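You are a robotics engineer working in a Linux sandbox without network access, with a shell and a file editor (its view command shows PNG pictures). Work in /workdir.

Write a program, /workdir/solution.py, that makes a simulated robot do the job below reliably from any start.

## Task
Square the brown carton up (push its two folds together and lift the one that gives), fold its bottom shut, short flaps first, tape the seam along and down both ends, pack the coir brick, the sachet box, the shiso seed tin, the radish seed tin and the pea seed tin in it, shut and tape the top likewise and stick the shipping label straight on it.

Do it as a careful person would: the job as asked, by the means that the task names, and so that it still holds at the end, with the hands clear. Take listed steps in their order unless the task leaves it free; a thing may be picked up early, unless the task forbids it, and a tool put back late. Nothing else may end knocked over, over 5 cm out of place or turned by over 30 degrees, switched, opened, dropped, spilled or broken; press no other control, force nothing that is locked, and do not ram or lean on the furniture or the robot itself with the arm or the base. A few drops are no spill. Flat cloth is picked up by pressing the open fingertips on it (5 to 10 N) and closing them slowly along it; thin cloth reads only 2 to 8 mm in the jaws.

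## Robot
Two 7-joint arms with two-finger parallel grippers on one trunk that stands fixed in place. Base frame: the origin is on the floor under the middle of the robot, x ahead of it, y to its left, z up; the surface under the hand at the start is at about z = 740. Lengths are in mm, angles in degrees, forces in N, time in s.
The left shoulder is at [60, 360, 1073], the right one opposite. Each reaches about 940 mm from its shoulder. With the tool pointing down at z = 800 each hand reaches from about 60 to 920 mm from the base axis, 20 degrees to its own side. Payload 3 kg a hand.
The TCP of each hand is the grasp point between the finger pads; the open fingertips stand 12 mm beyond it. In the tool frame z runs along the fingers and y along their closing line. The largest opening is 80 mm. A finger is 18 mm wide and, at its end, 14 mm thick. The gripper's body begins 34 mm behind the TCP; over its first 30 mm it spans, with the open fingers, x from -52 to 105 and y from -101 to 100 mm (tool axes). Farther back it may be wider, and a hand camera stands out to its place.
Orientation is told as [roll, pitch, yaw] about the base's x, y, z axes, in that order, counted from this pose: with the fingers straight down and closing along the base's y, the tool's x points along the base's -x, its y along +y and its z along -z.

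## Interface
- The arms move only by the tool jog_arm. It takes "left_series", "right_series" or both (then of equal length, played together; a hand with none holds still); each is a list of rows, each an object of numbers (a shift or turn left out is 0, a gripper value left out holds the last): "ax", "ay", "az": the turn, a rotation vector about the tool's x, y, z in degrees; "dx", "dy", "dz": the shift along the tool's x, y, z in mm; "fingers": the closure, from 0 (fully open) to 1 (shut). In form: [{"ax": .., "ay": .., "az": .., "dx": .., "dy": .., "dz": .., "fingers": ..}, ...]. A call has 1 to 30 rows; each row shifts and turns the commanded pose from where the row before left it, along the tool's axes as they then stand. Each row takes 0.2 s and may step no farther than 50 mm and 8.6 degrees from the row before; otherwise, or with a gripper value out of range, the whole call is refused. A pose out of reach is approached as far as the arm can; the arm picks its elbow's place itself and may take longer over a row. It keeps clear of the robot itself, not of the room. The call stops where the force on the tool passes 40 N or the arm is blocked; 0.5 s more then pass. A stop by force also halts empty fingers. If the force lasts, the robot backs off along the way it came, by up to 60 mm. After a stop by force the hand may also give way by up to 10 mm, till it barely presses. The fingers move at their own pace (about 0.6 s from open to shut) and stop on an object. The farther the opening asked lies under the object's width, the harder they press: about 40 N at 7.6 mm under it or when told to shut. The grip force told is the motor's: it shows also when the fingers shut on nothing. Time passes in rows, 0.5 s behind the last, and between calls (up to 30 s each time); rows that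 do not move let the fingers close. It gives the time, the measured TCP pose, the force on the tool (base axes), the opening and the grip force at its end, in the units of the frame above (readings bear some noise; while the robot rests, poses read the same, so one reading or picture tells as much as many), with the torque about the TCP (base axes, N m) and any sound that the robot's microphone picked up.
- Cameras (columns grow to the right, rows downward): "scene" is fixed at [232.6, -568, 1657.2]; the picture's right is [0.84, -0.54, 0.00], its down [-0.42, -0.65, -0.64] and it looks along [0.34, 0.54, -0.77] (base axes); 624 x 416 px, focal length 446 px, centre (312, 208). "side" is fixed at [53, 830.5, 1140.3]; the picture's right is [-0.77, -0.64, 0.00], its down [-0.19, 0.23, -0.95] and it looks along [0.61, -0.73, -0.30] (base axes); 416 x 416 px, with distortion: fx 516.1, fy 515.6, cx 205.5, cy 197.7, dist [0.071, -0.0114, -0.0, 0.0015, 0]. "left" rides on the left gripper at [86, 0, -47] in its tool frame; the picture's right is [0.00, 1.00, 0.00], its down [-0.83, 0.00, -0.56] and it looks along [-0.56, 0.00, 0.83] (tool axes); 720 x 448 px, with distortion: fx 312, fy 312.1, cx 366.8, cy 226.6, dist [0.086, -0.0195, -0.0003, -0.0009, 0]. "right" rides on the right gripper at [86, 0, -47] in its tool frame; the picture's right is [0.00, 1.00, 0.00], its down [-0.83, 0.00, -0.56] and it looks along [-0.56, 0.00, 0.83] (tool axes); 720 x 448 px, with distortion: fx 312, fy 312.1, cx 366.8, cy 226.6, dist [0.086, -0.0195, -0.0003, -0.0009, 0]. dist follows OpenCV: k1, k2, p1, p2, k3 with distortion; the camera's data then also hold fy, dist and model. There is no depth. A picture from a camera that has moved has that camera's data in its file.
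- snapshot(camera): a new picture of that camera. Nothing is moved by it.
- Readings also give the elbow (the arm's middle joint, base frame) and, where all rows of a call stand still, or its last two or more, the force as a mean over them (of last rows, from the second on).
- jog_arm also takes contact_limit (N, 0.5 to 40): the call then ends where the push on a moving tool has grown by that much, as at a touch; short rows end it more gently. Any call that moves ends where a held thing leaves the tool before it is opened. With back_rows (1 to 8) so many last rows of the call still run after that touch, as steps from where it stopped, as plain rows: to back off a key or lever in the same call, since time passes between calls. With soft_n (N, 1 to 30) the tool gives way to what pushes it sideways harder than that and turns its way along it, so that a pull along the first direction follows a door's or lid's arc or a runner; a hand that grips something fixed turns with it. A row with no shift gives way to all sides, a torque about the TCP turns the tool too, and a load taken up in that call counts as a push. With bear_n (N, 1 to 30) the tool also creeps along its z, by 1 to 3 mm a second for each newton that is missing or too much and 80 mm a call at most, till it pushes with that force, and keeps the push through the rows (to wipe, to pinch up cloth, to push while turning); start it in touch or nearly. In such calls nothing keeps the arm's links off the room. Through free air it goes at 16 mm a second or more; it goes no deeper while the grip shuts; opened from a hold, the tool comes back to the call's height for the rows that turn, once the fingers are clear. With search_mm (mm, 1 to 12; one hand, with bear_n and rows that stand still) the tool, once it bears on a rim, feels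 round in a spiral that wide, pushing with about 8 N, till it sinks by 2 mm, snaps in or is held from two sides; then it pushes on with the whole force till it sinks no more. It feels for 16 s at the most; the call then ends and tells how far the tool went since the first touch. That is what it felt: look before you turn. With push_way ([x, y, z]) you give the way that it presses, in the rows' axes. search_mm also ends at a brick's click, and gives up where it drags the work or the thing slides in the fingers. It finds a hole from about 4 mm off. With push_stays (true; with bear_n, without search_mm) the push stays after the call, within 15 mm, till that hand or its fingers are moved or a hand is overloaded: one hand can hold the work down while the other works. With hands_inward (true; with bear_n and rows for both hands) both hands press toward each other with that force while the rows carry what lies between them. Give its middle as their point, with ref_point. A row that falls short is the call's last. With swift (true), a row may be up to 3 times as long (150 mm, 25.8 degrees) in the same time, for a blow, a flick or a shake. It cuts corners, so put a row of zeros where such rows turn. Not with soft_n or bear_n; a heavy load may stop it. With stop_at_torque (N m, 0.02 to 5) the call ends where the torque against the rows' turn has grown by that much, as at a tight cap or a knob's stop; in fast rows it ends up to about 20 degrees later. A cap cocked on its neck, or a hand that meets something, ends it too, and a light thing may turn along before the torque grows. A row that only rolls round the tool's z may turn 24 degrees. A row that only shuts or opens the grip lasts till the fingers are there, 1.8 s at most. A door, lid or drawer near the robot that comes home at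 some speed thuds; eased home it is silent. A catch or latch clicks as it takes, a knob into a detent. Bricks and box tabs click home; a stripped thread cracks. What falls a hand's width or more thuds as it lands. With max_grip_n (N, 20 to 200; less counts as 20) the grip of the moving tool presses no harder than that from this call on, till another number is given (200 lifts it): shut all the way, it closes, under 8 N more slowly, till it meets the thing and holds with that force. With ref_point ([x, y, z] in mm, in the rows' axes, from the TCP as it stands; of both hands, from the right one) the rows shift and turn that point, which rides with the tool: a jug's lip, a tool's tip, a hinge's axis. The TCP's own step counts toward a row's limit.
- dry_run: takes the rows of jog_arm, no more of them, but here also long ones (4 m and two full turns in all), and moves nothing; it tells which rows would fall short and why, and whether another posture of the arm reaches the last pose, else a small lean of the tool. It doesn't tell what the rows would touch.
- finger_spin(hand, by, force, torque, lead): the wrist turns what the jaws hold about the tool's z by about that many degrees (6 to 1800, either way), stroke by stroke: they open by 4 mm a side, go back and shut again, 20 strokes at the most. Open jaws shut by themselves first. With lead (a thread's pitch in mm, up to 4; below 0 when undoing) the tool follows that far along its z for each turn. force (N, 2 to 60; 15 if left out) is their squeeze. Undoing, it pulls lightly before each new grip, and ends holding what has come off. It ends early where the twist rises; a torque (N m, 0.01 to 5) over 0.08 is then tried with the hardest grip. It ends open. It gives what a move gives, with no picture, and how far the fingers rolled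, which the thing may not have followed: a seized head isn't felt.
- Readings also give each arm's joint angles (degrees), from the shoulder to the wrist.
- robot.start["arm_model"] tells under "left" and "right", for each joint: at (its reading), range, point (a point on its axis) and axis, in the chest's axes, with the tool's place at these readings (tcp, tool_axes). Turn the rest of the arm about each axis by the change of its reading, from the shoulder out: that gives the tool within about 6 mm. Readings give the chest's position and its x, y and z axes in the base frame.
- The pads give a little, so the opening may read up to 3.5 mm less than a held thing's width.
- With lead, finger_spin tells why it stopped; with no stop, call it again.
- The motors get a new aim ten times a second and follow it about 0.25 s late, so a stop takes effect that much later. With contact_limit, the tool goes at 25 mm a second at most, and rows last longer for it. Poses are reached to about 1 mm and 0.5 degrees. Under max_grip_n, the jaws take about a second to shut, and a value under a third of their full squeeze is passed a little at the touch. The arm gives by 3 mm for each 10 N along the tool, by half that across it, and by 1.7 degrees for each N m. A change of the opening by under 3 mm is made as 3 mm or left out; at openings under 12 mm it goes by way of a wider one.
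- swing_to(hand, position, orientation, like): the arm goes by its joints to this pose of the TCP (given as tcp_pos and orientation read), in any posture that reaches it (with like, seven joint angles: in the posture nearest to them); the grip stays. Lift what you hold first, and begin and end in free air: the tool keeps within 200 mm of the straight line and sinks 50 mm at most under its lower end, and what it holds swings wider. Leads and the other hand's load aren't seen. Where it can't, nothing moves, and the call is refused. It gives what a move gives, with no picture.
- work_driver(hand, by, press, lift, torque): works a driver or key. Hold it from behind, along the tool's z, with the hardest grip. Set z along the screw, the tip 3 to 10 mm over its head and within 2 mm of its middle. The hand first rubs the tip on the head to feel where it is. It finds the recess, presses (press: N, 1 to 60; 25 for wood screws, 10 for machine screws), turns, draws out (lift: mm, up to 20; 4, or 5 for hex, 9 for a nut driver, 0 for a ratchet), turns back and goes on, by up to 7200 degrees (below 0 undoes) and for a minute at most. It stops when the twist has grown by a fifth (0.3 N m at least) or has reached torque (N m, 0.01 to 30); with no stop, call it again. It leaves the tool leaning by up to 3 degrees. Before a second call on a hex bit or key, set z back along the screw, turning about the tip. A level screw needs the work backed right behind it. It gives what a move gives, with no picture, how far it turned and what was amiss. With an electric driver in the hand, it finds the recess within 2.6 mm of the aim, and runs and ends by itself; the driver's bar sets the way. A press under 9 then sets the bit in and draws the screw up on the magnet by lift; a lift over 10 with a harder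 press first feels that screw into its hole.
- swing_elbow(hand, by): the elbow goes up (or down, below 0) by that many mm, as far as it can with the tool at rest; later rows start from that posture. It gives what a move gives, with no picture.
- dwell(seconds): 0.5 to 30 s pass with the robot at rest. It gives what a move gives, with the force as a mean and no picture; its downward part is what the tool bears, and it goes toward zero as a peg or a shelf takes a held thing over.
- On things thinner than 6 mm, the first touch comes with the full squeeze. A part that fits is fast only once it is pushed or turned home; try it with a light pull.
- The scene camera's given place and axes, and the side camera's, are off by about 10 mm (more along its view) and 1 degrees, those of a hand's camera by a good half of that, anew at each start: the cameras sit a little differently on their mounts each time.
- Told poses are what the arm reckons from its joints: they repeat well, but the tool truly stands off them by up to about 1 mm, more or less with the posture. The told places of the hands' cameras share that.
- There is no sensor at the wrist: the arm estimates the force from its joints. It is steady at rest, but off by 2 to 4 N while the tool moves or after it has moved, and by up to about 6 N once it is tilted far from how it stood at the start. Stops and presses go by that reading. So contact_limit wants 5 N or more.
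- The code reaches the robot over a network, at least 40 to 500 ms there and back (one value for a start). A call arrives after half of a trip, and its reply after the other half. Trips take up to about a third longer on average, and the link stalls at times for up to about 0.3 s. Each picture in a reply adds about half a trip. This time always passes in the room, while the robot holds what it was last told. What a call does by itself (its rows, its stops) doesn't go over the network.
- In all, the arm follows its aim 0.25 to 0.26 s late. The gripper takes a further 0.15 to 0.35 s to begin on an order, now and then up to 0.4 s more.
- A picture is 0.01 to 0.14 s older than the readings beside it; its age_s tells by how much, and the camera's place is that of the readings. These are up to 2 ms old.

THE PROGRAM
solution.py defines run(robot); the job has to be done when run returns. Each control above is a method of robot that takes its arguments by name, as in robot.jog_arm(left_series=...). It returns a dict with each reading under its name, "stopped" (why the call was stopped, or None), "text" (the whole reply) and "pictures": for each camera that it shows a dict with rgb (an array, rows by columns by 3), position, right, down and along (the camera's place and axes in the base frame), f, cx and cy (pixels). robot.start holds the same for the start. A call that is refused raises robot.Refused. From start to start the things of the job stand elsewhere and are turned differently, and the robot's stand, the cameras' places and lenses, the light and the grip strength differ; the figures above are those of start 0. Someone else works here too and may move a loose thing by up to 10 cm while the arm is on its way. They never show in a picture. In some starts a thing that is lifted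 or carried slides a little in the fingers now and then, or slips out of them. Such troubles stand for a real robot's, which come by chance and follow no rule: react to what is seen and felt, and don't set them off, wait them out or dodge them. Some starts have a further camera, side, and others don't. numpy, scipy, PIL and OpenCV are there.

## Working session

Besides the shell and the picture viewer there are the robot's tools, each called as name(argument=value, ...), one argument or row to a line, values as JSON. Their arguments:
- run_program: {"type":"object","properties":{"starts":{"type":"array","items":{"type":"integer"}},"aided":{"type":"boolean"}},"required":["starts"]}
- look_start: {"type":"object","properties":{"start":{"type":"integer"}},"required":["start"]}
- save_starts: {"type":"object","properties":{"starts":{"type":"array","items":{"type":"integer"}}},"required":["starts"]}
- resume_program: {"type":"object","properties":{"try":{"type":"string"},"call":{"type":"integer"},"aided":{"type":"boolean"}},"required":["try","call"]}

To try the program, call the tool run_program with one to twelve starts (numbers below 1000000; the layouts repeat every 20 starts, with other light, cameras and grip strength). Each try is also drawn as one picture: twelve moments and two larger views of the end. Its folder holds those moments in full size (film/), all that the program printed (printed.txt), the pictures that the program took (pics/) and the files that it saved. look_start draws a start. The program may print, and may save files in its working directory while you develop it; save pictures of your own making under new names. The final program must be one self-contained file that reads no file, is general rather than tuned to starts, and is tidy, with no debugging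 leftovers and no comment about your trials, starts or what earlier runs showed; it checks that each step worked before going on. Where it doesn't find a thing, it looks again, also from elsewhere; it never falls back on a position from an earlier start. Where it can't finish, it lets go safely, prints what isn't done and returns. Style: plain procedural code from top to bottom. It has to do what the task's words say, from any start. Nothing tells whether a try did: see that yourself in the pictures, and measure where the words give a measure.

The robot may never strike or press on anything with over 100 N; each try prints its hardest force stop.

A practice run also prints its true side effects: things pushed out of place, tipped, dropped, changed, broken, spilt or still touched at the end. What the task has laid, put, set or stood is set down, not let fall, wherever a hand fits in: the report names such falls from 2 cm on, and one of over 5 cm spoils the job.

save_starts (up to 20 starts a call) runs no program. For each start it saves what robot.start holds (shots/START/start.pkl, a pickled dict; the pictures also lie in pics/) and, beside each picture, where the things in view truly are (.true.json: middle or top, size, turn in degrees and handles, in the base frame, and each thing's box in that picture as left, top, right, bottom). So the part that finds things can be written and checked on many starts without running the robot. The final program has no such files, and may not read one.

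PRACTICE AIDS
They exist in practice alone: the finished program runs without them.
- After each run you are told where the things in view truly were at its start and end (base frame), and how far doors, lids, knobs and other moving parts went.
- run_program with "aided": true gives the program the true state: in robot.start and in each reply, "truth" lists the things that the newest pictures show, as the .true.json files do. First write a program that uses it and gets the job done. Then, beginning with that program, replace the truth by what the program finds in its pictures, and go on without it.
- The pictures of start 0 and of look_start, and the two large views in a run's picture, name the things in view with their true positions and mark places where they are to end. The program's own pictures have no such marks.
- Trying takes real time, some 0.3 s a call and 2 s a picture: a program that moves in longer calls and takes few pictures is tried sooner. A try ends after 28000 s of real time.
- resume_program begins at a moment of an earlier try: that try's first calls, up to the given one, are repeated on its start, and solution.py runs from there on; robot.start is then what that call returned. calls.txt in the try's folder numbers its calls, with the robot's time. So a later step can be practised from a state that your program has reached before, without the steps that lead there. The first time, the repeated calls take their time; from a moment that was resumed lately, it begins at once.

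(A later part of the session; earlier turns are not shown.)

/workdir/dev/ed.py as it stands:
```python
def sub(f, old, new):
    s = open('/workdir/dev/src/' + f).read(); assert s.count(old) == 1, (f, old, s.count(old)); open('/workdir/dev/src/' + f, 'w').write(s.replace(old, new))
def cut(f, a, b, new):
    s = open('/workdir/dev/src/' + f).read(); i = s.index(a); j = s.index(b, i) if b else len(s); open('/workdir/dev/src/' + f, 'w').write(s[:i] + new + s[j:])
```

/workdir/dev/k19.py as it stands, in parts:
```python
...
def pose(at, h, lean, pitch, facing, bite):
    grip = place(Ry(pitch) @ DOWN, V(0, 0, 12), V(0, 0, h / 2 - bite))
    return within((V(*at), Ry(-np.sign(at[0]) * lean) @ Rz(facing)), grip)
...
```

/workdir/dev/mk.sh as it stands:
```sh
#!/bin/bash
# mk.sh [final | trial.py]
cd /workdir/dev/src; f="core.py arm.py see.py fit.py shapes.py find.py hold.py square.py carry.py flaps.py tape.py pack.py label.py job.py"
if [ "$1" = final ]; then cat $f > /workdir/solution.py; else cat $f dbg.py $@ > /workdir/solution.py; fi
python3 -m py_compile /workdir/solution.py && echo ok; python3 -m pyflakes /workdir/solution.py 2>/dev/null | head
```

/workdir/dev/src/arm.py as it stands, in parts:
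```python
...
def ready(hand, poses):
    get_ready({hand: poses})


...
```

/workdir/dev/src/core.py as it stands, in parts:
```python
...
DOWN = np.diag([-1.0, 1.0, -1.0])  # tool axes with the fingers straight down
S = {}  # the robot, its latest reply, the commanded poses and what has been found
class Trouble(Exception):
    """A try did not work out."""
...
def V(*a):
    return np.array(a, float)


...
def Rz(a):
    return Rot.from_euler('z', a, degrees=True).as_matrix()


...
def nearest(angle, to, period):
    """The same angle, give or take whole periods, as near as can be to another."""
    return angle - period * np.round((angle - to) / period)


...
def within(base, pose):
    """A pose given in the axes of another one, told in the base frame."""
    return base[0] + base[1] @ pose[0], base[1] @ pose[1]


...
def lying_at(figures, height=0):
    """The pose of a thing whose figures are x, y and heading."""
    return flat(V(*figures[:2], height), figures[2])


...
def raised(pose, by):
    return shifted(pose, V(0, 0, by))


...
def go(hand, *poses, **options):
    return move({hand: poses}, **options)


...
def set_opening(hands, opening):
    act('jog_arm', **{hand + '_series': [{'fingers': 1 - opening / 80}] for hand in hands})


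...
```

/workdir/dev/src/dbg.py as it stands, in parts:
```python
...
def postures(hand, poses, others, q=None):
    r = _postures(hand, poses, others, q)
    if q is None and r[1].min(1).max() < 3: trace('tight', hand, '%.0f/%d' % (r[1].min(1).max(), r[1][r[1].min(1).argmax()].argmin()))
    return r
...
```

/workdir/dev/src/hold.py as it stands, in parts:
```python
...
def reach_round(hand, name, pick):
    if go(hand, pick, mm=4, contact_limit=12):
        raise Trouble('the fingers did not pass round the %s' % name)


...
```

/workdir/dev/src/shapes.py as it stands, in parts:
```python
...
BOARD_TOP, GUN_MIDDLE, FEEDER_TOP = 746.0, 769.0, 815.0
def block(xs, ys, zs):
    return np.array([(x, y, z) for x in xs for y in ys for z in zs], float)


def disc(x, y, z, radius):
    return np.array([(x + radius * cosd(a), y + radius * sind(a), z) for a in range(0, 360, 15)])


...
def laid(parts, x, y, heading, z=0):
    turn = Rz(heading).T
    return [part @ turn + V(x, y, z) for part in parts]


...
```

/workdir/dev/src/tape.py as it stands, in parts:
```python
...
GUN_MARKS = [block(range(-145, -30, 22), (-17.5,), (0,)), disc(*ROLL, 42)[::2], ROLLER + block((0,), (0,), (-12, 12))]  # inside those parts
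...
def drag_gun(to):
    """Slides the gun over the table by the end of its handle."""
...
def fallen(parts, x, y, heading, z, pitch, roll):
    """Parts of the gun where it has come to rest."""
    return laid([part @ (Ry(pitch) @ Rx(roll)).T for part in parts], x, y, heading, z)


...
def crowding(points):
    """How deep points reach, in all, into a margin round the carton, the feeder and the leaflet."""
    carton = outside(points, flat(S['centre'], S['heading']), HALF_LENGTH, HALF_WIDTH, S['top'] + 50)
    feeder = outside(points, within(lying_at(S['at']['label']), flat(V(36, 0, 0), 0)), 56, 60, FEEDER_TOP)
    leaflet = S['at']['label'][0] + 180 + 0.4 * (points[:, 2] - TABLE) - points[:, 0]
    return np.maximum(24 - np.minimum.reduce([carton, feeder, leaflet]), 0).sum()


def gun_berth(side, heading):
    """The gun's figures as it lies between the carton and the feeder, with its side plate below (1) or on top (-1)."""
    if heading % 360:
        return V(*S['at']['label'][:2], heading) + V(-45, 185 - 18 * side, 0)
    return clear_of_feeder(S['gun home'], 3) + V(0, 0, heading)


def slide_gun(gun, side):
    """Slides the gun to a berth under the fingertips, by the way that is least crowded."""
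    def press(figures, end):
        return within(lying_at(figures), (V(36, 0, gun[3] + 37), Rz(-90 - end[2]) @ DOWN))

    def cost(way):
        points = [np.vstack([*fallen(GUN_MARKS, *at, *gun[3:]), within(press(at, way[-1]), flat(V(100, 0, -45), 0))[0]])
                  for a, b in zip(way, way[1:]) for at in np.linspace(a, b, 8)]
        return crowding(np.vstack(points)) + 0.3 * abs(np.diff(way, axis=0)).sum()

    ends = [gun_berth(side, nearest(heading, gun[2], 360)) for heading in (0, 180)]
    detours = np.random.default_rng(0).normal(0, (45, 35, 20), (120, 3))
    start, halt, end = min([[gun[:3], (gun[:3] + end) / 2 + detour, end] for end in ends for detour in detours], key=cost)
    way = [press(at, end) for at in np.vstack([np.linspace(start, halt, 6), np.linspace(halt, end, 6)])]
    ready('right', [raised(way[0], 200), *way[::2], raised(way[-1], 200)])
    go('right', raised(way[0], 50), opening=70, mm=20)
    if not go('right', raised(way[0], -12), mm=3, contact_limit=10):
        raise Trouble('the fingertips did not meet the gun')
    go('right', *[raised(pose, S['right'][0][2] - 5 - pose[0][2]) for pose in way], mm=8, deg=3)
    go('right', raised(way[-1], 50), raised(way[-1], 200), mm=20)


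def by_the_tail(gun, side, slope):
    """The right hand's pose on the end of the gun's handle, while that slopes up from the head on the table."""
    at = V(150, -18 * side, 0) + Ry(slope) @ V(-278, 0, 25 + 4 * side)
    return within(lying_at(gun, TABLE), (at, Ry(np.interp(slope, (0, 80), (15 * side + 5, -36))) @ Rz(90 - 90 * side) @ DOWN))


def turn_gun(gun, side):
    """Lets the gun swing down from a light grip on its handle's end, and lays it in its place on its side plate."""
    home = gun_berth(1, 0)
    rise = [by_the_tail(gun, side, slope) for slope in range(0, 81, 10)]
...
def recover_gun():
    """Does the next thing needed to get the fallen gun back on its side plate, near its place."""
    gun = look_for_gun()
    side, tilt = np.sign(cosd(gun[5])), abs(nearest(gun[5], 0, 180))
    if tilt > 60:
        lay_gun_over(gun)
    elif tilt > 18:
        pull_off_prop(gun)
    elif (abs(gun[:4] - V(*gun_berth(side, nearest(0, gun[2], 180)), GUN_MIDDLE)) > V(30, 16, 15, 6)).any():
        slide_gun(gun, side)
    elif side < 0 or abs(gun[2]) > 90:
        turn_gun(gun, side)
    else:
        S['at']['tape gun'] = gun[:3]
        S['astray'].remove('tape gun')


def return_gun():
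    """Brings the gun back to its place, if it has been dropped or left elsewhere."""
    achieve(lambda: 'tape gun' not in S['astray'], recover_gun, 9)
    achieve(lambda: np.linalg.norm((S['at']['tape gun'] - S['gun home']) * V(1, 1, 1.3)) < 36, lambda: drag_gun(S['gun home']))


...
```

```bash
cd /workdir/dev; cat src/pack.py src/t1.py; cat src/dbg.py; cat rep.sh
```

```text
# ---------------------------------------------------------------- packing

# Each good's width and height; its middle's place in the carton as it is let go; how far it leans then, so that the gripper
# passes over the end wall; how far the gripper is pitched, so that its camera passes over the long wall; how deep it is held.
GOODS = {
    'coir brick': (52, 34, V(22.5, 26, 775), 18, 22, 12),
    'sachet box': (48, 30, V(-26, 33.5, 780.5), 10.5, 16, 8),
    'shiso seed tin': (54, 40, V(-19, -49, 778), 14, 22, 12),
    'radish seed tin': (54, 40, V(0, 43, 801), 0, 15, 17),
    'pea seed tin': (54, 40, V(0, -15, 804), 0, 15, 17),
}
HAND = [(0, 9, 54, 12), (0, 22, 102, -34), (66, 46, 22, -45), (0, 52, 52, -105)]  # fingers, body, camera, wrist: middle x, half x, half y, front z


def waiting(name):
    """The goods other than this one that are still to be packed."""
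    return [other for other in GOODS if other != name and other not in S['packed']]


def patch(view, colour, grid):
    """The area of a grid with 2 mm meshes that shows a colour."""
    return 4 * (sample(likeness(view, colour) * view['seen'], project(view, grid)) > 0.5).sum()


def shows_in_carton(name, view):
    """Whether a picture shows a good inside the carton. Shaded card looks like coir, so the brick is told by its paper band."""
    grid = plan_grid(V(0, 0, 785), 100, 2)[:, 15:-15] @ Rz(S['heading']).T + S['centre']
    return patch(view, 'white' if name == 'coir brick' else LOOKS[name]['colour'], grid) > 400


def on_its_side(name):
    """The look of a good that has tipped over about its y axis."""
    size, height = GOODS[name][:2]
    parts = [TIN_BAND] if 'tin' in name else [part - V(0, 0, height / 2) for part in LOOKS[name]['parts']]
    return rigid(LOOKS[name]['colour'], 0.7, 90, *[part @ Ry(90).T + V(0, 0, size / 2) for part in parts], height=ground)


def toward_lid(name, figures, views):
    """The figures of a lying tin's middle, headed toward its lid, from those of its coloured band."""
    lid = disc(0, 0, 25.3, 24.2) @ Ry(90).T + V(0, 0, ground(*figures[:2]) + 27)
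    heading = max(figures[2] + V(0, 180), key=lambda heading: coverage(laid([lid], *figures[:2], heading), views, LOOKS[name]['colour']))
    return V(figures[0] + 5.3 * cosd(heading), figures[1] + 5.3 * sind(heading), heading)


def look_for_stray(name):
    """Looks for a good round where it was lost, then under the carton's flaps, then on the board. Gives how it lies."""
    looks = {'upright': LOOKS[name], 'on its side': on_its_side(name)}
    if 'tin' in name:
        looks['upturned'] = rigid(LOOKS[name]['colour'], 0.33, 0, TIN_BAND + V(0, 0, 25.3), height=ground)
    for guess, viewpoints in (S['at'][name], VIEWPOINTS), (S['centre'] + V(0, 90, 0), LOW_VIEWPOINTS), (S['at']['picking board'], VIEWPOINTS):
        views = [past(carton_top(), view) for view in look_round({'left': guess}, viewpoints)['left']]
        areas = [patch(view, LOOKS[name]['colour'], plan_grid(V(*guess[:2], 770), 250, 2)) for view in views]
        views = [view for view, area in zip(views, areas) if area >= 0.25 * max(areas)]
        fits = {stance: locate(look, guess, views, 250) for stance, look in looks.items()}
        stance = max(fits, key=lambda stance: fits[stance][0] * looks[stance]['clear'])
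        quality, figures = fits[stance]
        if quality > FITS:
            S['at'][name] = toward_lid(name, figures, views) if stance == 'on its side' and 'tin' in name else figures
            S['upturned'] = {name: looks[stance]} if stance == 'upturned' else {}
            return stance
    raise Trouble('the %s has fallen out of sight' % name)


def obstacles(name):
    """Points on the carton, on its flaps and on the goods that wait on the board, but for this one."""
    parts = LOOKS['upright']['shape'](*carton_guess('upright'))
    parts += [part for other in waiting(name) for part in LOOKS[other]['shape'](*S['at'][other])]
    return np.concatenate([np.linspace(part[:, None], part[None], 13).reshape(-1, 3) for part in parts])


def clearance(pose, points):
    """The mm that a hand keeps from some points, as it comes to a pose along its fingers."""
    x, y, z = ((points - pose[0]) @ pose[1]).T
    return min(np.maximum.reduce([abs(x - middle) - half_x, abs(y) - half_y, z - front]).min() for middle, half_x, half_y, front in HAND)


def free_place(name):
    """The figures of the nearest place on the board at which a good has room round it."""
    def merit(at):
        return min(np.linalg.norm(points - at, axis=1).min(), 75) - 0.2 * np.linalg.norm(at - S['at'][name][:2])

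    board, points = S['at']['picking board'], obstacles(name)[:, :2]
    return V(*max(laid([block(range(-60, 61, 10), range(-90, 91, 10), (0,))], *board)[0][:, :2], key=merit), board[2])


def clearest_grip(name, at, leans, wanted):
    """Of the grips within reach on a good at this place, the one that keeps best off the obstacles. Gives its pose, heading and lean."""
    def merit(grip):
        pose, heading, lean = grip
        return min(clearance(pose, points), 20) - 0.1 * abs(lean) - 0.04 * abs(nearest(heading - wanted, 0, 360))

    points, headings = obstacles(name), range(-180, 180, 15) if 'tin' in name else at[2] + V(-90, 90)
    grips = [((V(*at[:2], ground(*at[:2]) + 27), Rz(heading) @ Ry(lean) @ DOWN), heading, lean) for heading in headings for lean in leans]
    for grip in sorted(grips, key=merit, reverse=True):
        if postures('left', [shifted(grip[0], V(30, 0, 160)), grip[0]], [S['right']] * 2)[1].min(1).max() > 3:
            return grip
    raise Trouble('the %s lies out of reach' % name)


def fetch(name):
    """Takes a good from the table, coming in under the carton's flaps if need be, and sets it down on the board."""
    pick, heading, lean = clearest_grip(name, S['at'][name], (-26, -13, 0, 13, 26), -60)
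    to = free_place(name)
    put = clearest_grip(name, to, [lean], heading)[0]
    near = shifted(pick, -50 * pick[1][:, 2])
    clear = shifted(near, 80 * unit(pick[0] * V(1, 1, 0) - S['centre']))
    way = [near, clear, raised(clear, 110), raised(put, 150)]
    ready('left', way[-2::-1] + [pick] + way + [put])
    go('left', clear, opening=80, mm=20)
    go('left', near, mm=8)
    grasp('left', name, pick)
    follow('left', way)
    S['way back']['left'] = [put, way[-1]]
    put_back('left')
    S['at'][name] = to


def slide_free(name):
    """Slides a good, under the fingertips, away from whatever leaves the hand no room to take it."""
    at, to, points = S['at'][name], free_place(name), obstacles(name)
    presses = [(V(*at[:2], BOARD_TOP + GOODS[name][1] + 9), Rz(heading) @ DOWN) for heading in range(-90, 46, 15)]
    first = max(presses, key=lambda pose: clearance(pose, points[points[:, 2] > 800]))
    last = shifted(first, V(*(to - at)[:2], 0))
    ready('left', [raised(first, 150), first, last, raised(last, 150)])
    go('left', raised(first, 25), opening=0, mm=20)
    go('left', first, last, raised(last, 15), mm=4)
    go('left', raised(last, 150))
    S['at'][name] = V(*to[:2], at[2])


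def stand_up(name):
    """Tips a good that lies on its side over its far edge, with fingertips that rise along the arc of its near end."""
    (size, height), figures, points = GOODS[name][:2], S['at'][name], obstacles(name)
    edge = within(lying_at(figures, ground(*figures[:2])), flat(V(-height / 2, 0, 0), 0))
    arc = [Ry(-angle) @ V(height, 0, size - 12 + angle / 15) for angle in range(-10, 61, 10)]
    tips = [arc[0] + V(6, 0, 150), arc[0] + V(6, 0, 0), *arc, arc[-1] + V(0, 0, 130)]
    turn = nearest(0, -figures[2] - 30, 180)
    ways = [[within(edge, (tip + V(9, 0, 12), Rz(turn + by) @ DOWN)) for tip in tips] for by in (0, 180)]
    way = max(ways, key=lambda way: min(clearance(way[1], points), clearance(way[-2], points), 2))
    ready('left', way)
    go('left', raised(way[1], 40), opening=0, mm=20)
    go('left', *way[1:-1], mm=5)
    go('left', way[-1], mm=20)


def recover(name):
    """Looks for a good after a failed try, and unless it is in the carton gets it to stand on the board."""
    find_carton()
    ready('left', [looking_at('left', S['centre'], VIEWPOINTS[1])])
    if shows_in_carton(name, snap('left')):
        return S['packed'].add(name)
    for _ in range(5):
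        stance = look_for_stray(name)
        if off_board(S['at'][name]) > -10:
            fetch(name)
            find_carton()
        elif stance == 'on its side':
            stand_up(name)
        else:
            return
    raise Trouble('the %s cannot be stood on the board' % name)


def pack(name):
    """Takes a good with the left hand and sets it down in its place in the carton."""
    size, height, slot, lean, pitch, bite = GOODS[name]
    box = flat(find_carton()[0], S['heading'] - S['skew'] + 180)
    facing = -90 if slot[1] > 0 or not lean else 90
    grip = place(Ry(pitch) @ DOWN, V(0, 0, 12), V(0, 0, height / 2 - bite))
    drop = within(box, within((slot, Ry(-np.sign(slot[0]) * lean) @ Rz(facing)), grip))
    over = shifted(drop, box[1] @ V(0, -8 * np.sign(slot[1]) * bool(lean), 150))
    yaw, points = nearest(heading_of(box) + facing, 0, 360), obstacles(name)

    def way_for(good):
        headings, wanted = (range(-80, 81, 5), yaw) if 'tin' in name else (nearest(good[2] + V(-90, 90), yaw / 2, 360), yaw / 2)
        picks = {heading: within(flat(V(*good[:2], ground(*good[:2]) + height / 2), heading), grip) for heading in headings}
        pick = picks[max(picks, key=lambda heading: min(clearance(picks[heading], points), 12) - 0.05 * abs(heading - wanted))]
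        return [raised(pick, 170), raised(pick, 110), pick, raised(pick, 150), over, drop]

    pick, *to_carton = approach('left', name, size + 18, way_for)[2:5]
    if clearance(pick, points) < 0 and abs(free_place(name) - S['at'][name])[:2].max() > 10:
        return slide_free(name)
    make_sure_of_carton()
    take('left', name, pick, size)
    follow('left', to_carton)
    go('left', raised(over, -100), mm=20)
    go('left', raised(drop, 38), drop, mm=4, contact_limit=7)
    settle()
    if S['left'][0][2] > drop[0][2] + 15 or abs(width('left') - size) > 5:
        raise Trouble('the %s did not reach its place' % name)
    release('left', size + 5)
    settle()
    go('left', shifted(drop, box[1] @ V(-np.sign(slot[0]) * 30 * sind(lean), 0, 30)), mm=8)
    go('left', over)
    if name in S['upturned'] or shows_in_carton(name, snap('left')):
        S['packed'].add(name)


def pack_goods():
    def get_in(name):
        if name in S['astray']:
            recover(name)
        if name not in S['packed']:
            S['astray'].add(name)
            pack(name)

    for name in GOODS:
        achieve(lambda: name in S['packed'], lambda: get_in(name), 6)
def drop(k):
    """Carries the gun on its usual way and opens the fingers somewhere on it."""
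    achieve(gun_is_free, lambda: drag_gun(clear_of_feeder(S['at']['tape gun'], 3)))
    box, top = find_carton(), S['top']
    def way_for(gun):
        pick = on_gun(gun, GRIP)
        out = shifted(pick, V(max(455 - pick[0][0], 0), 0, 0))
        there = [pick, raised(out, 100), (V(box[0][0] + 50, gun[1] - 60, 1030), Rz(-90) @ GRIP[1]), gun_at(box, 170, top + 10, 48), gun_at(box, 140, top - 30, 48), gun_at(box, 140, top + 5, 48)]
        return [raised(out, 250), raised(out, 110)] + there
    S['load']['right'] = [GRIP[1].T @ (at - GRIP[0]) for at in (V(36, 10, 0), V(115, -35, 0))]
    way = approach('right', 'tape gun', 44, way_for)[2:]
    take('right', 'tape gun', way[0], 22)
    i = int(k); follow('right', way[1:i + 1] + [between(way[i], way[i + 1], k - i)])
    set_opening(['right'], 40); settle(); set_opening(['right'], 0); settle()
    let_go(); find_carton()
def trial():
    restore(*FROM); S['seen at'] = None; S['gun home'] = S['at']['tape gun'].copy() - S['gun shifted by']; S['upturned'] = {}
    for k in DROPS:
        trace('DROP', k)
        try: drop(k)
        except Trouble: let_go(); find_carton()
        return_gun()
FROM, DROPS = ("122_start411", 278), [2.5, 2.7, 2.3, 2.5, 2.85]


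# ---------------------------------------------------------------- dev only
import pickle, builtins, time as _time, traceback
np.set_printoptions(precision=1, suppress=True, linewidth=220)
_log = open('log.txt', 'w')
TR, SEEN, NCALL, DEPTH = {}, set(), [0], [0]
def trace(*a):
    builtins.print(' ' * DEPTH[0] + '#%d' % NCALL[0], *a, file=_log); _log.flush()
def note(r):
    for t in r.get('truth') or []:
        o = TR.get(t['name']); TR[t['name']] = t; SEEN.add(t['name'])
        if o and 'centre' in t and not t['name'].startswith('brown carton ') and np.linalg.norm(V(*t['centre']) - o['centre']) > 12:
            d = min(np.linalg.norm(S[h][0] - c) for h in HANDS for c in (t['centre'], o['centre']))
            if d > (260 if 'carton' in t['name'] or 'gun' in t['name'] else 100) or 'board' in t['name']: trace('MOVED', t['name'], o['centre'], o.get('yaw'), '->', t['centre'], t.get('yaw'), t.get('tilt'))
class Spy:
    def __init__(self, robot):
        self.robot, self.Refused = robot, robot.Refused
        self.start = dict(robot.start); self.start.setdefault('arm_model', pickle.load(open('/workdir/shots/0/start.pkl', 'rb'))['arm_model'])
    def __getattr__(self, control):
        def call(**arguments):
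            try: r = getattr(self.robot, control)(**arguments)
            except self.Refused as e:
                trace('refused', control, str(e)[:100]); raise
            NCALL[0] += 1; note(r)
            if control == 'snapshot':
                p = dict(r['pictures'][arguments['camera']]); p['truth'] = r.get('truth'); p['all'] = dict(TR)
                p['reply'] = {k: v for k, v in S['reply'].items() if k not in ('pictures', 'truth', 'text')}
                p['S'] = {k: v for k, v in S.items() if k not in ('robot', 'reply', 'views', 'seen at', 'model', 'upturned')}
                stack = [f.name for f in traceback.extract_stack() if f.name not in ('<listcomp>', '<dictcomp>', 'wrapper', 'call', 'snap')]
                pickle.dump(p, open('p%04d%s_%s.pkl' % (NCALL[0], arguments['camera'][0], stack[-1]), 'wb'))
            else:
                SEEN.clear()
                ex = [l[:160] for l in r['text'].split('\n') if l and not l.startswith(('left_', 'right_', 'clock', 'chest', 'left joints', 'right joints'))]
                ex = [l for l in ex if not l.startswith('heard') or set(l[7:].split(', ')) - {'rip', 'snap'}]
                ex = [l for l in ex if not l.startswith('stops so far')]
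                if ex: trace(ex)
            return r
        return call
def state():
    pickle.dump(({k: v for k, v in S.items() if k not in ('robot', 'reply', 'views', 'seen at', 'upturned')}, TR), open('state%d.pkl' % NCALL[0], 'wb'))
def restore(run, n):
    s, tr = pickle.load(open('/workdir/runs/%s/state%d.pkl' % (run, n), 'rb'))
    S.update(s); TR.update(tr); NCALL[0] = n
def true_carton():
    c = TR.get('brown carton')
    fl = ' '.join('%s%s=%.0f' % (n.split()[2][:2], n.split()[3][0].upper(), t['now']) for n, t in sorted(TR.items()) if n.endswith('flap') and abs(t['now']) > 1.5 and n in SEEN)
    return c and 'true %s %s/%s %s' % (c['centre'], c['yaw'], c['tilt'], fl)
def wrap(name, after=None, enter=False):
    f = globals()[name]
    def wrapper(*a, **k):
        if enter:
            trace(name, *[x for x in a if isinstance(x, (str, int, float, slice))], 't=%.0f' % S['reply']['clock']); state(); DEPTH[0] += 1
        n = NCALL[0]
        try: r = f(*a, **k)
        except Trouble as e:
            if not getattr(e, 'told', 0):
                e.told = 1; trace('TROUBLE', e, [(x.name, x.lineno) for x in traceback.extract_tb(e.__traceback__) if x.name != 'wrapper'][:4], 'L', S['left'][0], force('left'), 'R', S['right'][0], force('right'))
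                for cam in ('scene',): S['robot'].snapshot(camera=cam)
            raise
        finally: DEPTH[0] -= enter
        if after: after(r, n, *a, **k)
        return r
    globals()[name] = wrapper
for _n in 'survey lay_sheet_straight square_up stand_bottom_up stand_on_end stand_upright swivel splay_flaps raise_flaps fold_short_flaps drag_gun look_for_gun lay_gun_over pull_off_prop slide_gun turn_gun tape_half pack recover fetch slide_free stand_up stick_label let_go'.split() + globals().get('MORE', []):
    wrap(_n, enter=True)
Q = [0]
QS = []
def _q(r, n, *a, **k): Q[0] = r[0]; QS.append(round(float(r[0]), 2))
wrap('locate', _q)
_locate = locate
def locate(thing, guess, views, reach=130):
    r = _locate(thing, guess, views, reach)
    if reach == 60 and thing['colour'] != 'pale': trace('close look', thing['colour'], 'q %.2f' % r[0], r[1] - guess)
    return r
wrap('locate_carton', lambda r, n, *a: r[0] < .75 and (r[2] == S['form'] and 0 or trace('low', r[2], '%.2f' % r[0])))
wrap('find_carton', lambda r, n, *a: n != NCALL[0] and trace('carton', S['form'], carton_guess(S['form']), true_carton()))
def _found(r, n, hand, name, *a):
    t = TR.get({'tape gun': 'red tape gun', 'label': 'shipping label'}.get(name, name)); f = S['at'][name]
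    e = t and V(*(f[:2] - t['centre'][:2]), 0 if 'tin' in name else nearest(f[2] - t['yaw'] - 90 * (name == 'label'), 0, 180))
    trace('found', name, 'q %.2f' % Q[0], f, 'err', e)
wrap('find', _found)
wrap('fit_all', lambda r, n, things, *a: len(things) > 1 and trace('calibrated', r[1][a[1][0]['hand']], '%.2f' % r[2]))
wrap('taped_share', lambda r, n, *a: r > 0 and r < 1 and trace('taped share %.2f' % r))
wrap('feel_for', lambda r, n, *a: trace('felt', r, force('right'), 'FL', force('left')))
wrap('slide_of_label', lambda r, n, *a: trace('slide', r, 'q %.2f' % Q[0]))
wrap('is_labelled', lambda r, n: trace('labelled', r, 'q %.2f' % Q[0], TR.get('shipping label') and {k: TR['shipping label'][k] for k in ('centre', 'yaw', 'tilt')}))
def _packed(r, n, name, view):
    box = flat(S['centre'], S['heading'] - S['skew'] + 180)
    trace('in carton', r, [(m[:4], (box[1].T @ (V(*TR[m]['centre']) - box[0])).round().tolist(), TR[m]['tilt']) for m in GOODS if m in SEEN and TR[m]['centre'][1] < box[0][1] + 110])
wrap('shows_in_carton', _packed)
wrap('look_for_stray', lambda r, n, name: trace('stray', r, S['at'][name], 'q %.2f' % Q[0], 'true', {k: TR[name][k] for k in ('centre', 'yaw', 'tilt')}, 'local', Rz(-S['heading']) @ (V(*S['at'][name][:2], 0) - S['centre'])))
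_fit = fit
def fit(*a):
    r = _fit(*a); QS.append(round(float(r[0]), 2)); return r
wrap('look_for_gun', lambda r, n: trace('gun', r, sorted(QS[-48:][1::2])[::-1][:24:3], 'true', 'red tape gun' in TR and [TR['red tape gun'][k] for k in ('centre', 'yaw', 'tilt')]))
wrap('clearest_grip', lambda r, n, name, *a: trace('grip', r[1:], 'clear %.0f' % clearance(r[0], obstacles(name))))
_postures = postures
def postures(hand, poses, others, q=None):
    r = _postures(hand, poses, others, q)
    if q is None and r[1].min(1).max() < 3: trace('tight', hand, '%.0f/%d' % (r[1].min(1).max(), r[1][r[1].min(1).argmax()].argmin()))
    return r
_run = run
def run(robot):
    spy = Spy(robot); t0 = _time.process_time()
    try:
        if 'trial' in globals():
            begin(spy); note(robot.start); trial()
        else: _run(spy)
    except Exception as e:
        trace('CRASH', ''.join(traceback.format_exc().splitlines(True)[-9:]))
    trace('END t=%.0f cpu %.0f' % (S['reply']['clock'], _time.process_time() - t0))
#!/bin/bash
# rep.sh NNN : digest of a batch
cd /workdir/runs; for d in $1_*; do echo == $d; cat $d/printed.txt | cut -c1-200; grep -E "TROUBLE|CRASH|END|refused|tight|heard|stopped|labelled T|MOVED|calibrated|out of reach" $d/log.txt | grep -vE "MOVED (coir|sachet|shiso|radish|pea|spare tape|shipping)|changed by as much" | cut -c1-260 | head -${2:-14}; done; date
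```

```bash
cd /workdir/dev; cat gl.sh; ./gl.sh 132 | cut -c1-230; ls /workdir/runs/132_start411 | head -20
```

```text
grep -v "close look red q\|found tape gun q 1\|look_for_gun t\|changed by as much\|carton bottom up\|thud\|let_go" /workdir/runs/$1_start*/log.txt | sed -E 's/\[([0-9.]+, [0-9.]+), [0-9., ]+\] true/[\1] true/' | cut -c1-250 | head -${2:-80}; date
#278 DROP 2.5
#337 gun [ 746.5 -337.5 -129.9  788.5  -14.8  216.1] [0.96, 0.35] true [[748.0, -338.0, 789.0], -130.0, 141]
#337 pull_off_prop t=575
 #340 MOVED carton leaflet [946.0, -264.0, 873.0] -95.0 -> [960.0, -264.0, 873.0] -94.0 0
#364 gun [ 722.8 -304.6 -145.2  767.4   -3.8  178.7] [0.78, 0.45] true [[724.0, -306.0, 767.0], -145.0, 176]
#364 slide_gun -1.0 t=627
#393 gun [ 618.  -306.8 -178.3  768.1   -4.1  177.8] [0.94, 0.56] true [[619.0, -307.0, 767.0], -179.0, 176]
#393 turn_gun -1.0 t=688
#439 gun [ 612.  -323.6   13.3  769.5   -0.7    0.2] [1.37, 1.37] true [[613.0, -324.0, 769.0], 13.0, 0]
#439 DROP 2.7
#497 gun [ 753.8 -197.6 -158.1  769.4   -0.3    1.1] [1.27, 1.26] true [[755.0, -198.0, 769.0], -158.0, 0]
#497 slide_gun 1.0 t=865
 #498 tight right -12/6
 #509 ['right hand out of reach, approached as far as the arm can: row 15 (row 15: joint 7 at its end (1 is at the shoulder); short by 7.0 mm and 3.0 degrees)']
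 #509 TROUBLE a hand fell short of its aim [('slide_gun', 1348), ('go', 189), ('move', 179)] L [ 534.   175.3 1075. ] [ 0.9 -1.6 -0.7] R [ 681.5 -312.2  806.2] [ 3.4 -0.6  9. ]
#539 gun [ 646.  -282.8  -84.6  769.1   -1.     1.1] [1.29, 1.29] true [[647.0, -284.0, 769.0], -84.0, 0]
#539 slide_gun 1.0 t=948
#568 gun [ 622.3 -322.8 -104.   769.9   -0.9    0.7] [1.3, 1.3] true [[623.0, -323.0, 769.0], -104.0, 0]
#568 slide_gun 1.0 t=1011
#595 gun [ 615.7 -315.8 -144.2  770.2   -0.7    1.6] [1.36, 1.36] true [[617.0, -316.0, 769.0], -144.0, 0]
#595 slide_gun 1.0 t=1070
#621 gun [ 614.5 -313.2 -151.   770.2   -0.9    1.3] [1.39, 1.38] true [[616.0, -313.0, 769.0], -151.0, 0]
#621 slide_gun 1.0 t=1122
#647 gun [ 615.2 -315.8 -155.7  770.2   -1.     0.8] [1.39, 1.38] true [[616.0, -316.0, 769.0], -156.0, 0]
#647 slide_gun 1.0 t=1176
#673 gun [ 617.  -320.1 -161.3  770.2   -1.     0.5] [1.35, 1.35] true [[618.0, -320.0, 769.0], -162.0, 0]
#673 slide_gun 1.0 t=1232
#699 gun [ 618.4 -324.7 -165.4  770.4   -1.1   -0.3] [1.33, 1.32] true [[620.0, -325.0, 769.0], -166.0, 0]
#699 turn_gun 1.0 t=1287
#752 gun [ 604.3 -324.7   12.9  769.4   -0.8    0.3] [1.36, 1.35] true [[606.0, -325.0, 769.0], 13.0, 0]
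#752 DROP 2.3
#787 MOVED red tape gun [564.0, -299.0, 785.0] -143.0 -> [529.0, -257.0, 767.0] -153.0 176
#811 gun [ 527.7 -255.9 -152.5  766.5   -4.   178.2] [0.94, 0.94] true [[529.0, -257.0, 767.0], -153.0, 176]
#811 slide_gun -1.0 t=1489
 #818 ['stopped in row 13 (right hand): the force on the tool passed its limit at 40 N (the readings are from after the stop); the commanded pose is now the measured on']
 #818 TROUBLE stopped in row 13 (right hand): the force on the tool passed its limit at 40 N (the readings are from after the stop); the commanded pose is now the measured one [('slide_gun', 1348), ('go', 189), ('move', 182)] L [ 
#840 gun [ 582.9 -284.3 -156.2  767.6   -4.2  178.6] [0.91, 0.9] true [[584.0, -285.0, 767.0], -156.0, 176]
#840 slide_gun -1.0 t=1546
 #846 ['stopped in row 3 (right hand): the force on the tool passed its limit at 40 N (the readings are from after the stop); the commanded pose is now the measured one']
 #846 TROUBLE stopped in row 3 (right hand): the force on the tool passed its limit at 40 N (the readings are from after the stop); the commanded pose is now the measured one [('slide_gun', 1348), ('go', 189), ('move', 182)] L [ 5
#868 gun [ 587.9 -283.2 -153.7  767.6   -4.1  178.6] [0.89, 0.89] true [[590.0, -284.0, 767.0], -154.0, 176]
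#868 slide_gun -1.0 t=1598
#894 gun [ 618.  -302.9 -177.9  767.6   -4.2  178. ] [0.94, 0.56] true [[619.0, -304.0, 767.0], -178.0, 176]
#894 turn_gun -1.0 t=1651
#940 gun [ 611.6 -322.7   12.7  769.4   -0.7    0.6] [1.38, 1.38] true [[613.0, -323.0, 769.0], 13.0, 0]
#940 DROP 2.5
#999 gun [ 740.9 -325.6 -141.6  784.8  -12.8  208.5] [0.9, 0.58] true [[743.0, -327.0, 785.0], -142.0, 149]
#999 pull_off_prop t=1829
#1028 gun [ 730.4 -314.3 -154.1  767.3   -3.9  178.1] [0.84, 0.5] true [[732.0, -316.0, 767.0], -154.0, 176]
#1028 slide_gun -1.0 t=1886
#1056 gun [ 619.3 -303.2 -179.3  767.8   -4.1  177.5] [0.92, 0.59] true [[621.0, -304.0, 767.0], -180.0, 176]
#1056 turn_gun -1.0 t=1944
#1102 gun [ 613.1 -322.5   12.8  769.8   -0.7    0.3] [1.39, 1.39] true [[614.0, -323.0, 769.0], 13.0, 0]
#1102 DROP 2.85
#1160 gun [ 712.6 -305.7  130.2  790.1  -21.6  270.9] [1.37, 1.37] true [[714.0, -307.0, 789.0], 130.0, 90]
#1160 lay_gun_over t=2122
#1200 gun [ 617.8 -340.7   -8.2  769.6   -0.7    0.4] [1.37, 1.37] true [[619.0, -341.0, 769.0], -8.0, 0]
#1200 slide_gun 1.0 t=2198
#1227 gun [ 611.  -325.5    3.4  769.6   -0.6    0.4] [1.38, 0.83] true [[612.0, -326.0, 769.0], 3.0, 0]
#1227 END t=2252 cpu 334
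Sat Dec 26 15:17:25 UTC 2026
calls.txt
film
film.png
log.txt
p0283l_find_carton.pkl
p0284r_find_carton.pkl
p0293r_approach.pkl
p0296r_look_closely.pkl
p0316l_find_carton.pkl
p0317r_find_carton.pkl
p0321r_look_round.pkl
p0323r_look_round.pkl
p0325r_look_round.pkl
p0331r_look_round.pkl
p0333r_look_round.pkl
p0335r_look_round.pkl
p0337r_look_round.pkl
p0349r_look_round.pkl
p0351r_look_round.pkl
p0353r_look_round.pkl
```

```bash
cd /workdir/dev; cat ed.py; python3 - <<'E'
from ed import *
cut('tape.py', 'def slide_gun(gun, side):', 'def by_the_tail(', '''def slide_gun(gun, side):
    """Slides the gun to a berth by the way that is least crowded, under the fingertips or, if it lies free on its side plate, by its handle."""
    def cost(path):
        spots = np.vstack([np.linspace(a, b, 8) for a, b in zip(path, path[1:])])
        points = [part for at in spots for part in fallen(GUN_MARKS, *at, *gun[3:]) + laid([disc(*grip[:2], 860, 80)[::6]], *at)]
        return crowding(np.vstack(points)) + 0.3 * abs(np.diff(path, axis=0)).sum()

    def merit(way):
        cameras = np.array([at + R @ V(100, 0, -45) for at, R in way])
        return min(postures('right', way[::2], [S['left']] * 6)[1].min(1).max(), 8) - 0.1 * crowding(cameras)

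    led = side > 0 and not crowding(np.vstack(laid([block((-50,), (-35, 0), (GUN_MIDDLE,)), disc(-50, -18, 860, 80)], *gun[:3])))
    grip, turns = (V(-50, -18, 17), (0, 180)) if led else (V(36, 0, 37), (-90, 90))
    ends = [gun_berth(side, nearest(heading, gun[2], 360)) for heading in (0, 180)]
    detours = np.random.default_rng(0).normal(0, (45, 35, 20), (120, 3))
    start, halt, end = min([[gun[:3], (gun[:3] + end) / 2 + detour, end] for end in ends for detour in detours], key=cost)
    path = np.vstack([np.linspace(start, halt, 6), np.linspace(halt, end, 6)[1:]])
    way = max([[within(lying_at(at, gun[3]), (grip, Rz(turn) @ DOWN)) for at in path] for turn in turns], key=merit)
    ready('right', [raised(way[0], 200), *way[::2], raised(way[-1], 200)])
    go('right', raised(way[0], 50), opening=44 if led else 70, mm=20)
    if led:
        reach_round('right', 'tape gun', way[0])
        set_opening(['right'], 0)
    elif not go('right', raised(way[0], -12), mm=3, contact_limit=10):
        raise Trouble('the fingertips did not meet the gun')
    go('right', *[raised(pose, S['right'][0][2] - pose[0][2] - 5 * (not led)) for pose in way], mm=8, deg=3)
    set_opening(['right'], 44 if led else 70)
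    go('right', raised(way[-1], 50), raised(way[-1], 200), mm=20)


''')
sub('tape.py', '''        S['at']['tape gun'] = gun[:3]
        S['astray'].remove('tape gun')
''', '''        S['at']['tape gun'] = gun[:3]
        drag_gun(gun_berth(1, 0))
        S['astray'].remove('tape gun')
''')
sub('tape.py', "recover_gun, 9)", "recover_gun, 10)")
sub('t1.py', "[2.5, 2.7, 2.3, 2.5, 2.85]", "[2.5, 2.7, 2.85]")
E
./mk.sh t1.py; sed -n '/^def slide_gun/,/^def by_the/p' src/tape.py | tail -8
```

```text
def sub(f, old, new):
    s = open('/workdir/dev/src/' + f).read(); assert s.count(old) == 1, (f, old, s.count(old)); open('/workdir/dev/src/' + f, 'w').write(s.replace(old, new))
def cut(f, a, b, new):
    s = open('/workdir/dev/src/' + f).read(); i = s.index(a); j = s.index(b, i) if b else len(s); open('/workdir/dev/src/' + f, 'w').write(s[:i] + new + s[j:])
ok
    elif not go('right', raised(way[0], -12), mm=3, contact_limit=10):
        raise Trouble('the fingertips did not meet the gun')
    go('right', *[raised(pose, S['right'][0][2] - pose[0][2] - 5 * (not led)) for pose in way], mm=8, deg=3)
    set_opening(['right'], 44 if led else 70)
    go('right', raised(way[-1], 50), raised(way[-1], 200), mm=20)


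def by_the_tail(gun, side, slope):
```

resume_program(
  try="122_start411",
  call=278,
  aided=true,
)

```text
start 411: the program ran to its end; ended at 1352 s after 499 calls; force stops 0; side effects: none; picture: runs/133_start411/film.png
truly, at the start (base frame, mm): brown carton middle [582.0, 53.0, 742.0], turned -95.0 degrees; coir brick middle [579.0, 254.0, 763.0], turned 98.0 degrees; brown carton inside top [538.0, 56.0, 818.0], turned -95.0 degrees; sachet box middle [719.0, 265.0, 761.0], turned 91.0 degrees; shiso seed tin middle [733.0, 361.0, 766.0], turned 87.0 degrees; radish seed tin middle [642.0, 353.0, 766.0], turned 97.0 degrees; pea seed tin middle [550.0, 346.0, 766.0], turned 107.0 degrees; shipping label middle [660.0, -506.0, 815.0], turned -94.0 degrees; picking board middle [645.0, 305.0, 743.0], turned 95.0 degrees; brown carton back bottom flap middle [481.0, -89.0, 751.0], turned to 0.0 degrees (shut 90.0, open 0.0); brown carton right bottom flap middle [482.0, -125.0, 744.0], turned to -0.0 degrees (shut 90.0, open 0.0); brown carton front bottom flap middle [494.0, 60.0, 742.0], turned to 0.0 degrees (shut 90.0, open 0.0); brown carton left wall middle [585.0, 88.0, 748.0], turned to 2.0 degrees (shut 90.0, open 0.0); brown carton left bottom flap middle [501.0, 95.0, 748.0], turned to 0.0 degrees (shut 90.0, open 0.0); brown carton back wall middle [570.0, -97.0, 751.0], turned to 178.0 degrees (shut 90.0, open 0.0); brown carton right wall middle [567.0, -132.0, 744.0], turned to 2.0 degrees (shut 90.0, open 0.0)
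truly, at the end (base frame, mm): brown carton middle [483.0, -90.0, 866.0], turned -52.0 degrees; coir brick middle [579.0, 254.0, 763.0], turned 98.0 degrees; brown carton inside top [544.0, -43.0, 911.0], turned -52.0 degrees; sachet box middle [719.0, 265.0, 761.0], turned 91.0 degrees; shiso seed tin middle [733.0, 361.0, 766.0], turned 87.0 degrees; radish seed tin middle [642.0, 353.0, 766.0], turned 97.0 degrees; pea seed tin middle [550.0, 346.0, 766.0], turned 107.0 degrees; shipping label middle [660.0, -506.0, 815.0], turned -94.0 degrees; red tape gun middle [608.0, -324.0, 769.0], turned 13.0 degrees; brown carton left bottom flap middle [499.0, 14.0, 913.0], turned to 89.9 degrees (shut 90.0, open 0.0); brown carton left wall middle [476.0, 44.0, 866.0], turned to 88.5 degrees (shut 90.0, open 0.0); brown carton back bottom flap middle [577.0, -22.0, 917.0], turned to 90.2 degrees (shut 90.0, open 0.0); brown carton right wall middle [614.0, -132.0, 866.0], turned to 88.5 degrees (shut 90.0, open 0.0); brown carton back wall middle [607.0, 2.0, 866.0], turned to 91.5 degrees (shut 90.0, open 0.0); brown carton front bottom flap middle [514.0, -66.0, 917.0], turned to 90.3 degrees (shut 90.0, open 0.0); label feeder middle [693.0, -508.0, 777.0], turned -94.0 degrees
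truly, parts that move: brown carton back bottom flap turns from 90 (shut) to 0 (open) degrees: 0 at the start, 0 to 90.2 on the way, 90.2 at the end; brown carton right bottom flap turns from 90 (shut) to 0 (open) degrees: -0 at the start, -0 to 90 on the way, 90 at the end; brown carton front bottom flap turns from 90 (shut) to 0 (open) degrees: 0 at the start, 0 to 90.3 on the way, 90.3 at the end; brown carton left wall turns from 90 (shut) to 0 (open) degrees: 2 at the start, 2 to 88.5 on the way, 88.5 at the end; brown carton left bottom flap turns from 90 (shut) to 0 (open) degrees: 0 at the start, 0 to 90 on the way, 89.9 at the end; brown carton back wall turns from 90 (shut) to 0 (open) degrees: 178 at the start, 91.5 to 178 on the way, 91.5 at the end; brown carton right wall turns from 90 (shut) to 0 (open) degrees: 2 at the start, 2 to 88.5 on the way, 88.5 at the end; brown carton right top flap turns from 90 (shut) to 0 (open) degrees: 0.1 at the start, 0.1 to 1.5 on the way, 1.5 at the end
```

```bash
cd /workdir/dev; ./gl.sh 133 | cut -c1-230
```

```text
#278 DROP 2.5
#337 gun [ 747.6 -337.1 -130.2  788.7  -15.   216.2] [0.94, 0.34] true [[749.0, -338.0, 789.0], -130.0, 141]
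#337 pull_off_prop t=572
 #340 MOVED carton leaflet [946.0, -264.0, 873.0] -95.0 -> [962.0, -264.0, 873.0] -95.0 0
#364 gun [ 722.5 -302.5 -144.6  767.6   -3.8  178.7] [0.79, 0.44] true [[724.0, -304.0, 767.0], -144.0, 176]
#364 slide_gun -1.0 t=627
#400 gun [ 618.7 -305.4 -177.9  767.6   -4.1  177.8] [0.92, 0.57] true [[620.0, -306.0, 767.0], -178.0, 176]
#400 turn_gun -1.0 t=696
#448 gun [ 613.5 -321.3   12.7  769.6   -0.7    0.3] [1.35, 1.35] true [[615.0, -322.0, 769.0], 13.0, 0]
#448 drag_gun t=782
#466 DROP 2.7
#524 gun [ 745.6 -230.2  169.3  769.4   -0.6   -0.1] [1.3, 1.3] true [[747.0, -231.0, 769.0], 169.0, 0]
#524 slide_gun 1.0 t=895
#553 gun [ 624.5 -315.4 -167.6  770.    -1.    -0.4] [1.29, 1.29] true [[626.0, -315.0, 769.0], -168.0, 0]
#553 slide_gun 1.0 t=958
#593 gun [ 615.6 -338.4 -179.8  770.3   -1.    -0.6] [1.26, 1.26] true [[617.0, -338.0, 769.0], 180.0, 0]
#593 turn_gun 1.0 t=1032
 #593 tight right -1/6
#646 gun [ 608.6 -322.2   12.7  769.8   -0.7    0.5] [1.38, 1.38] true [[610.0, -322.0, 769.0], 13.0, 0]
#646 drag_gun t=1135
#661 DROP 2.85
#720 gun [ 720.8 -308.5  135.6  790.5  -21.4  271. ] [1.33, 1.33] true [[723.0, -310.0, 789.0], 136.0, 90]
#720 lay_gun_over t=1246
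#762 gun [ 615.7 -324.5    4.7  769.9   -0.7    0.4] [1.35, 1.35] true [[617.0, -325.0, 769.0], 4.0, 0]
#762 drag_gun t=1323
#777 END t=1351 cpu 134
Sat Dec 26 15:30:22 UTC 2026
```

```bash
cd /workdir/dev; ./mk.sh
```

```text
ok
```

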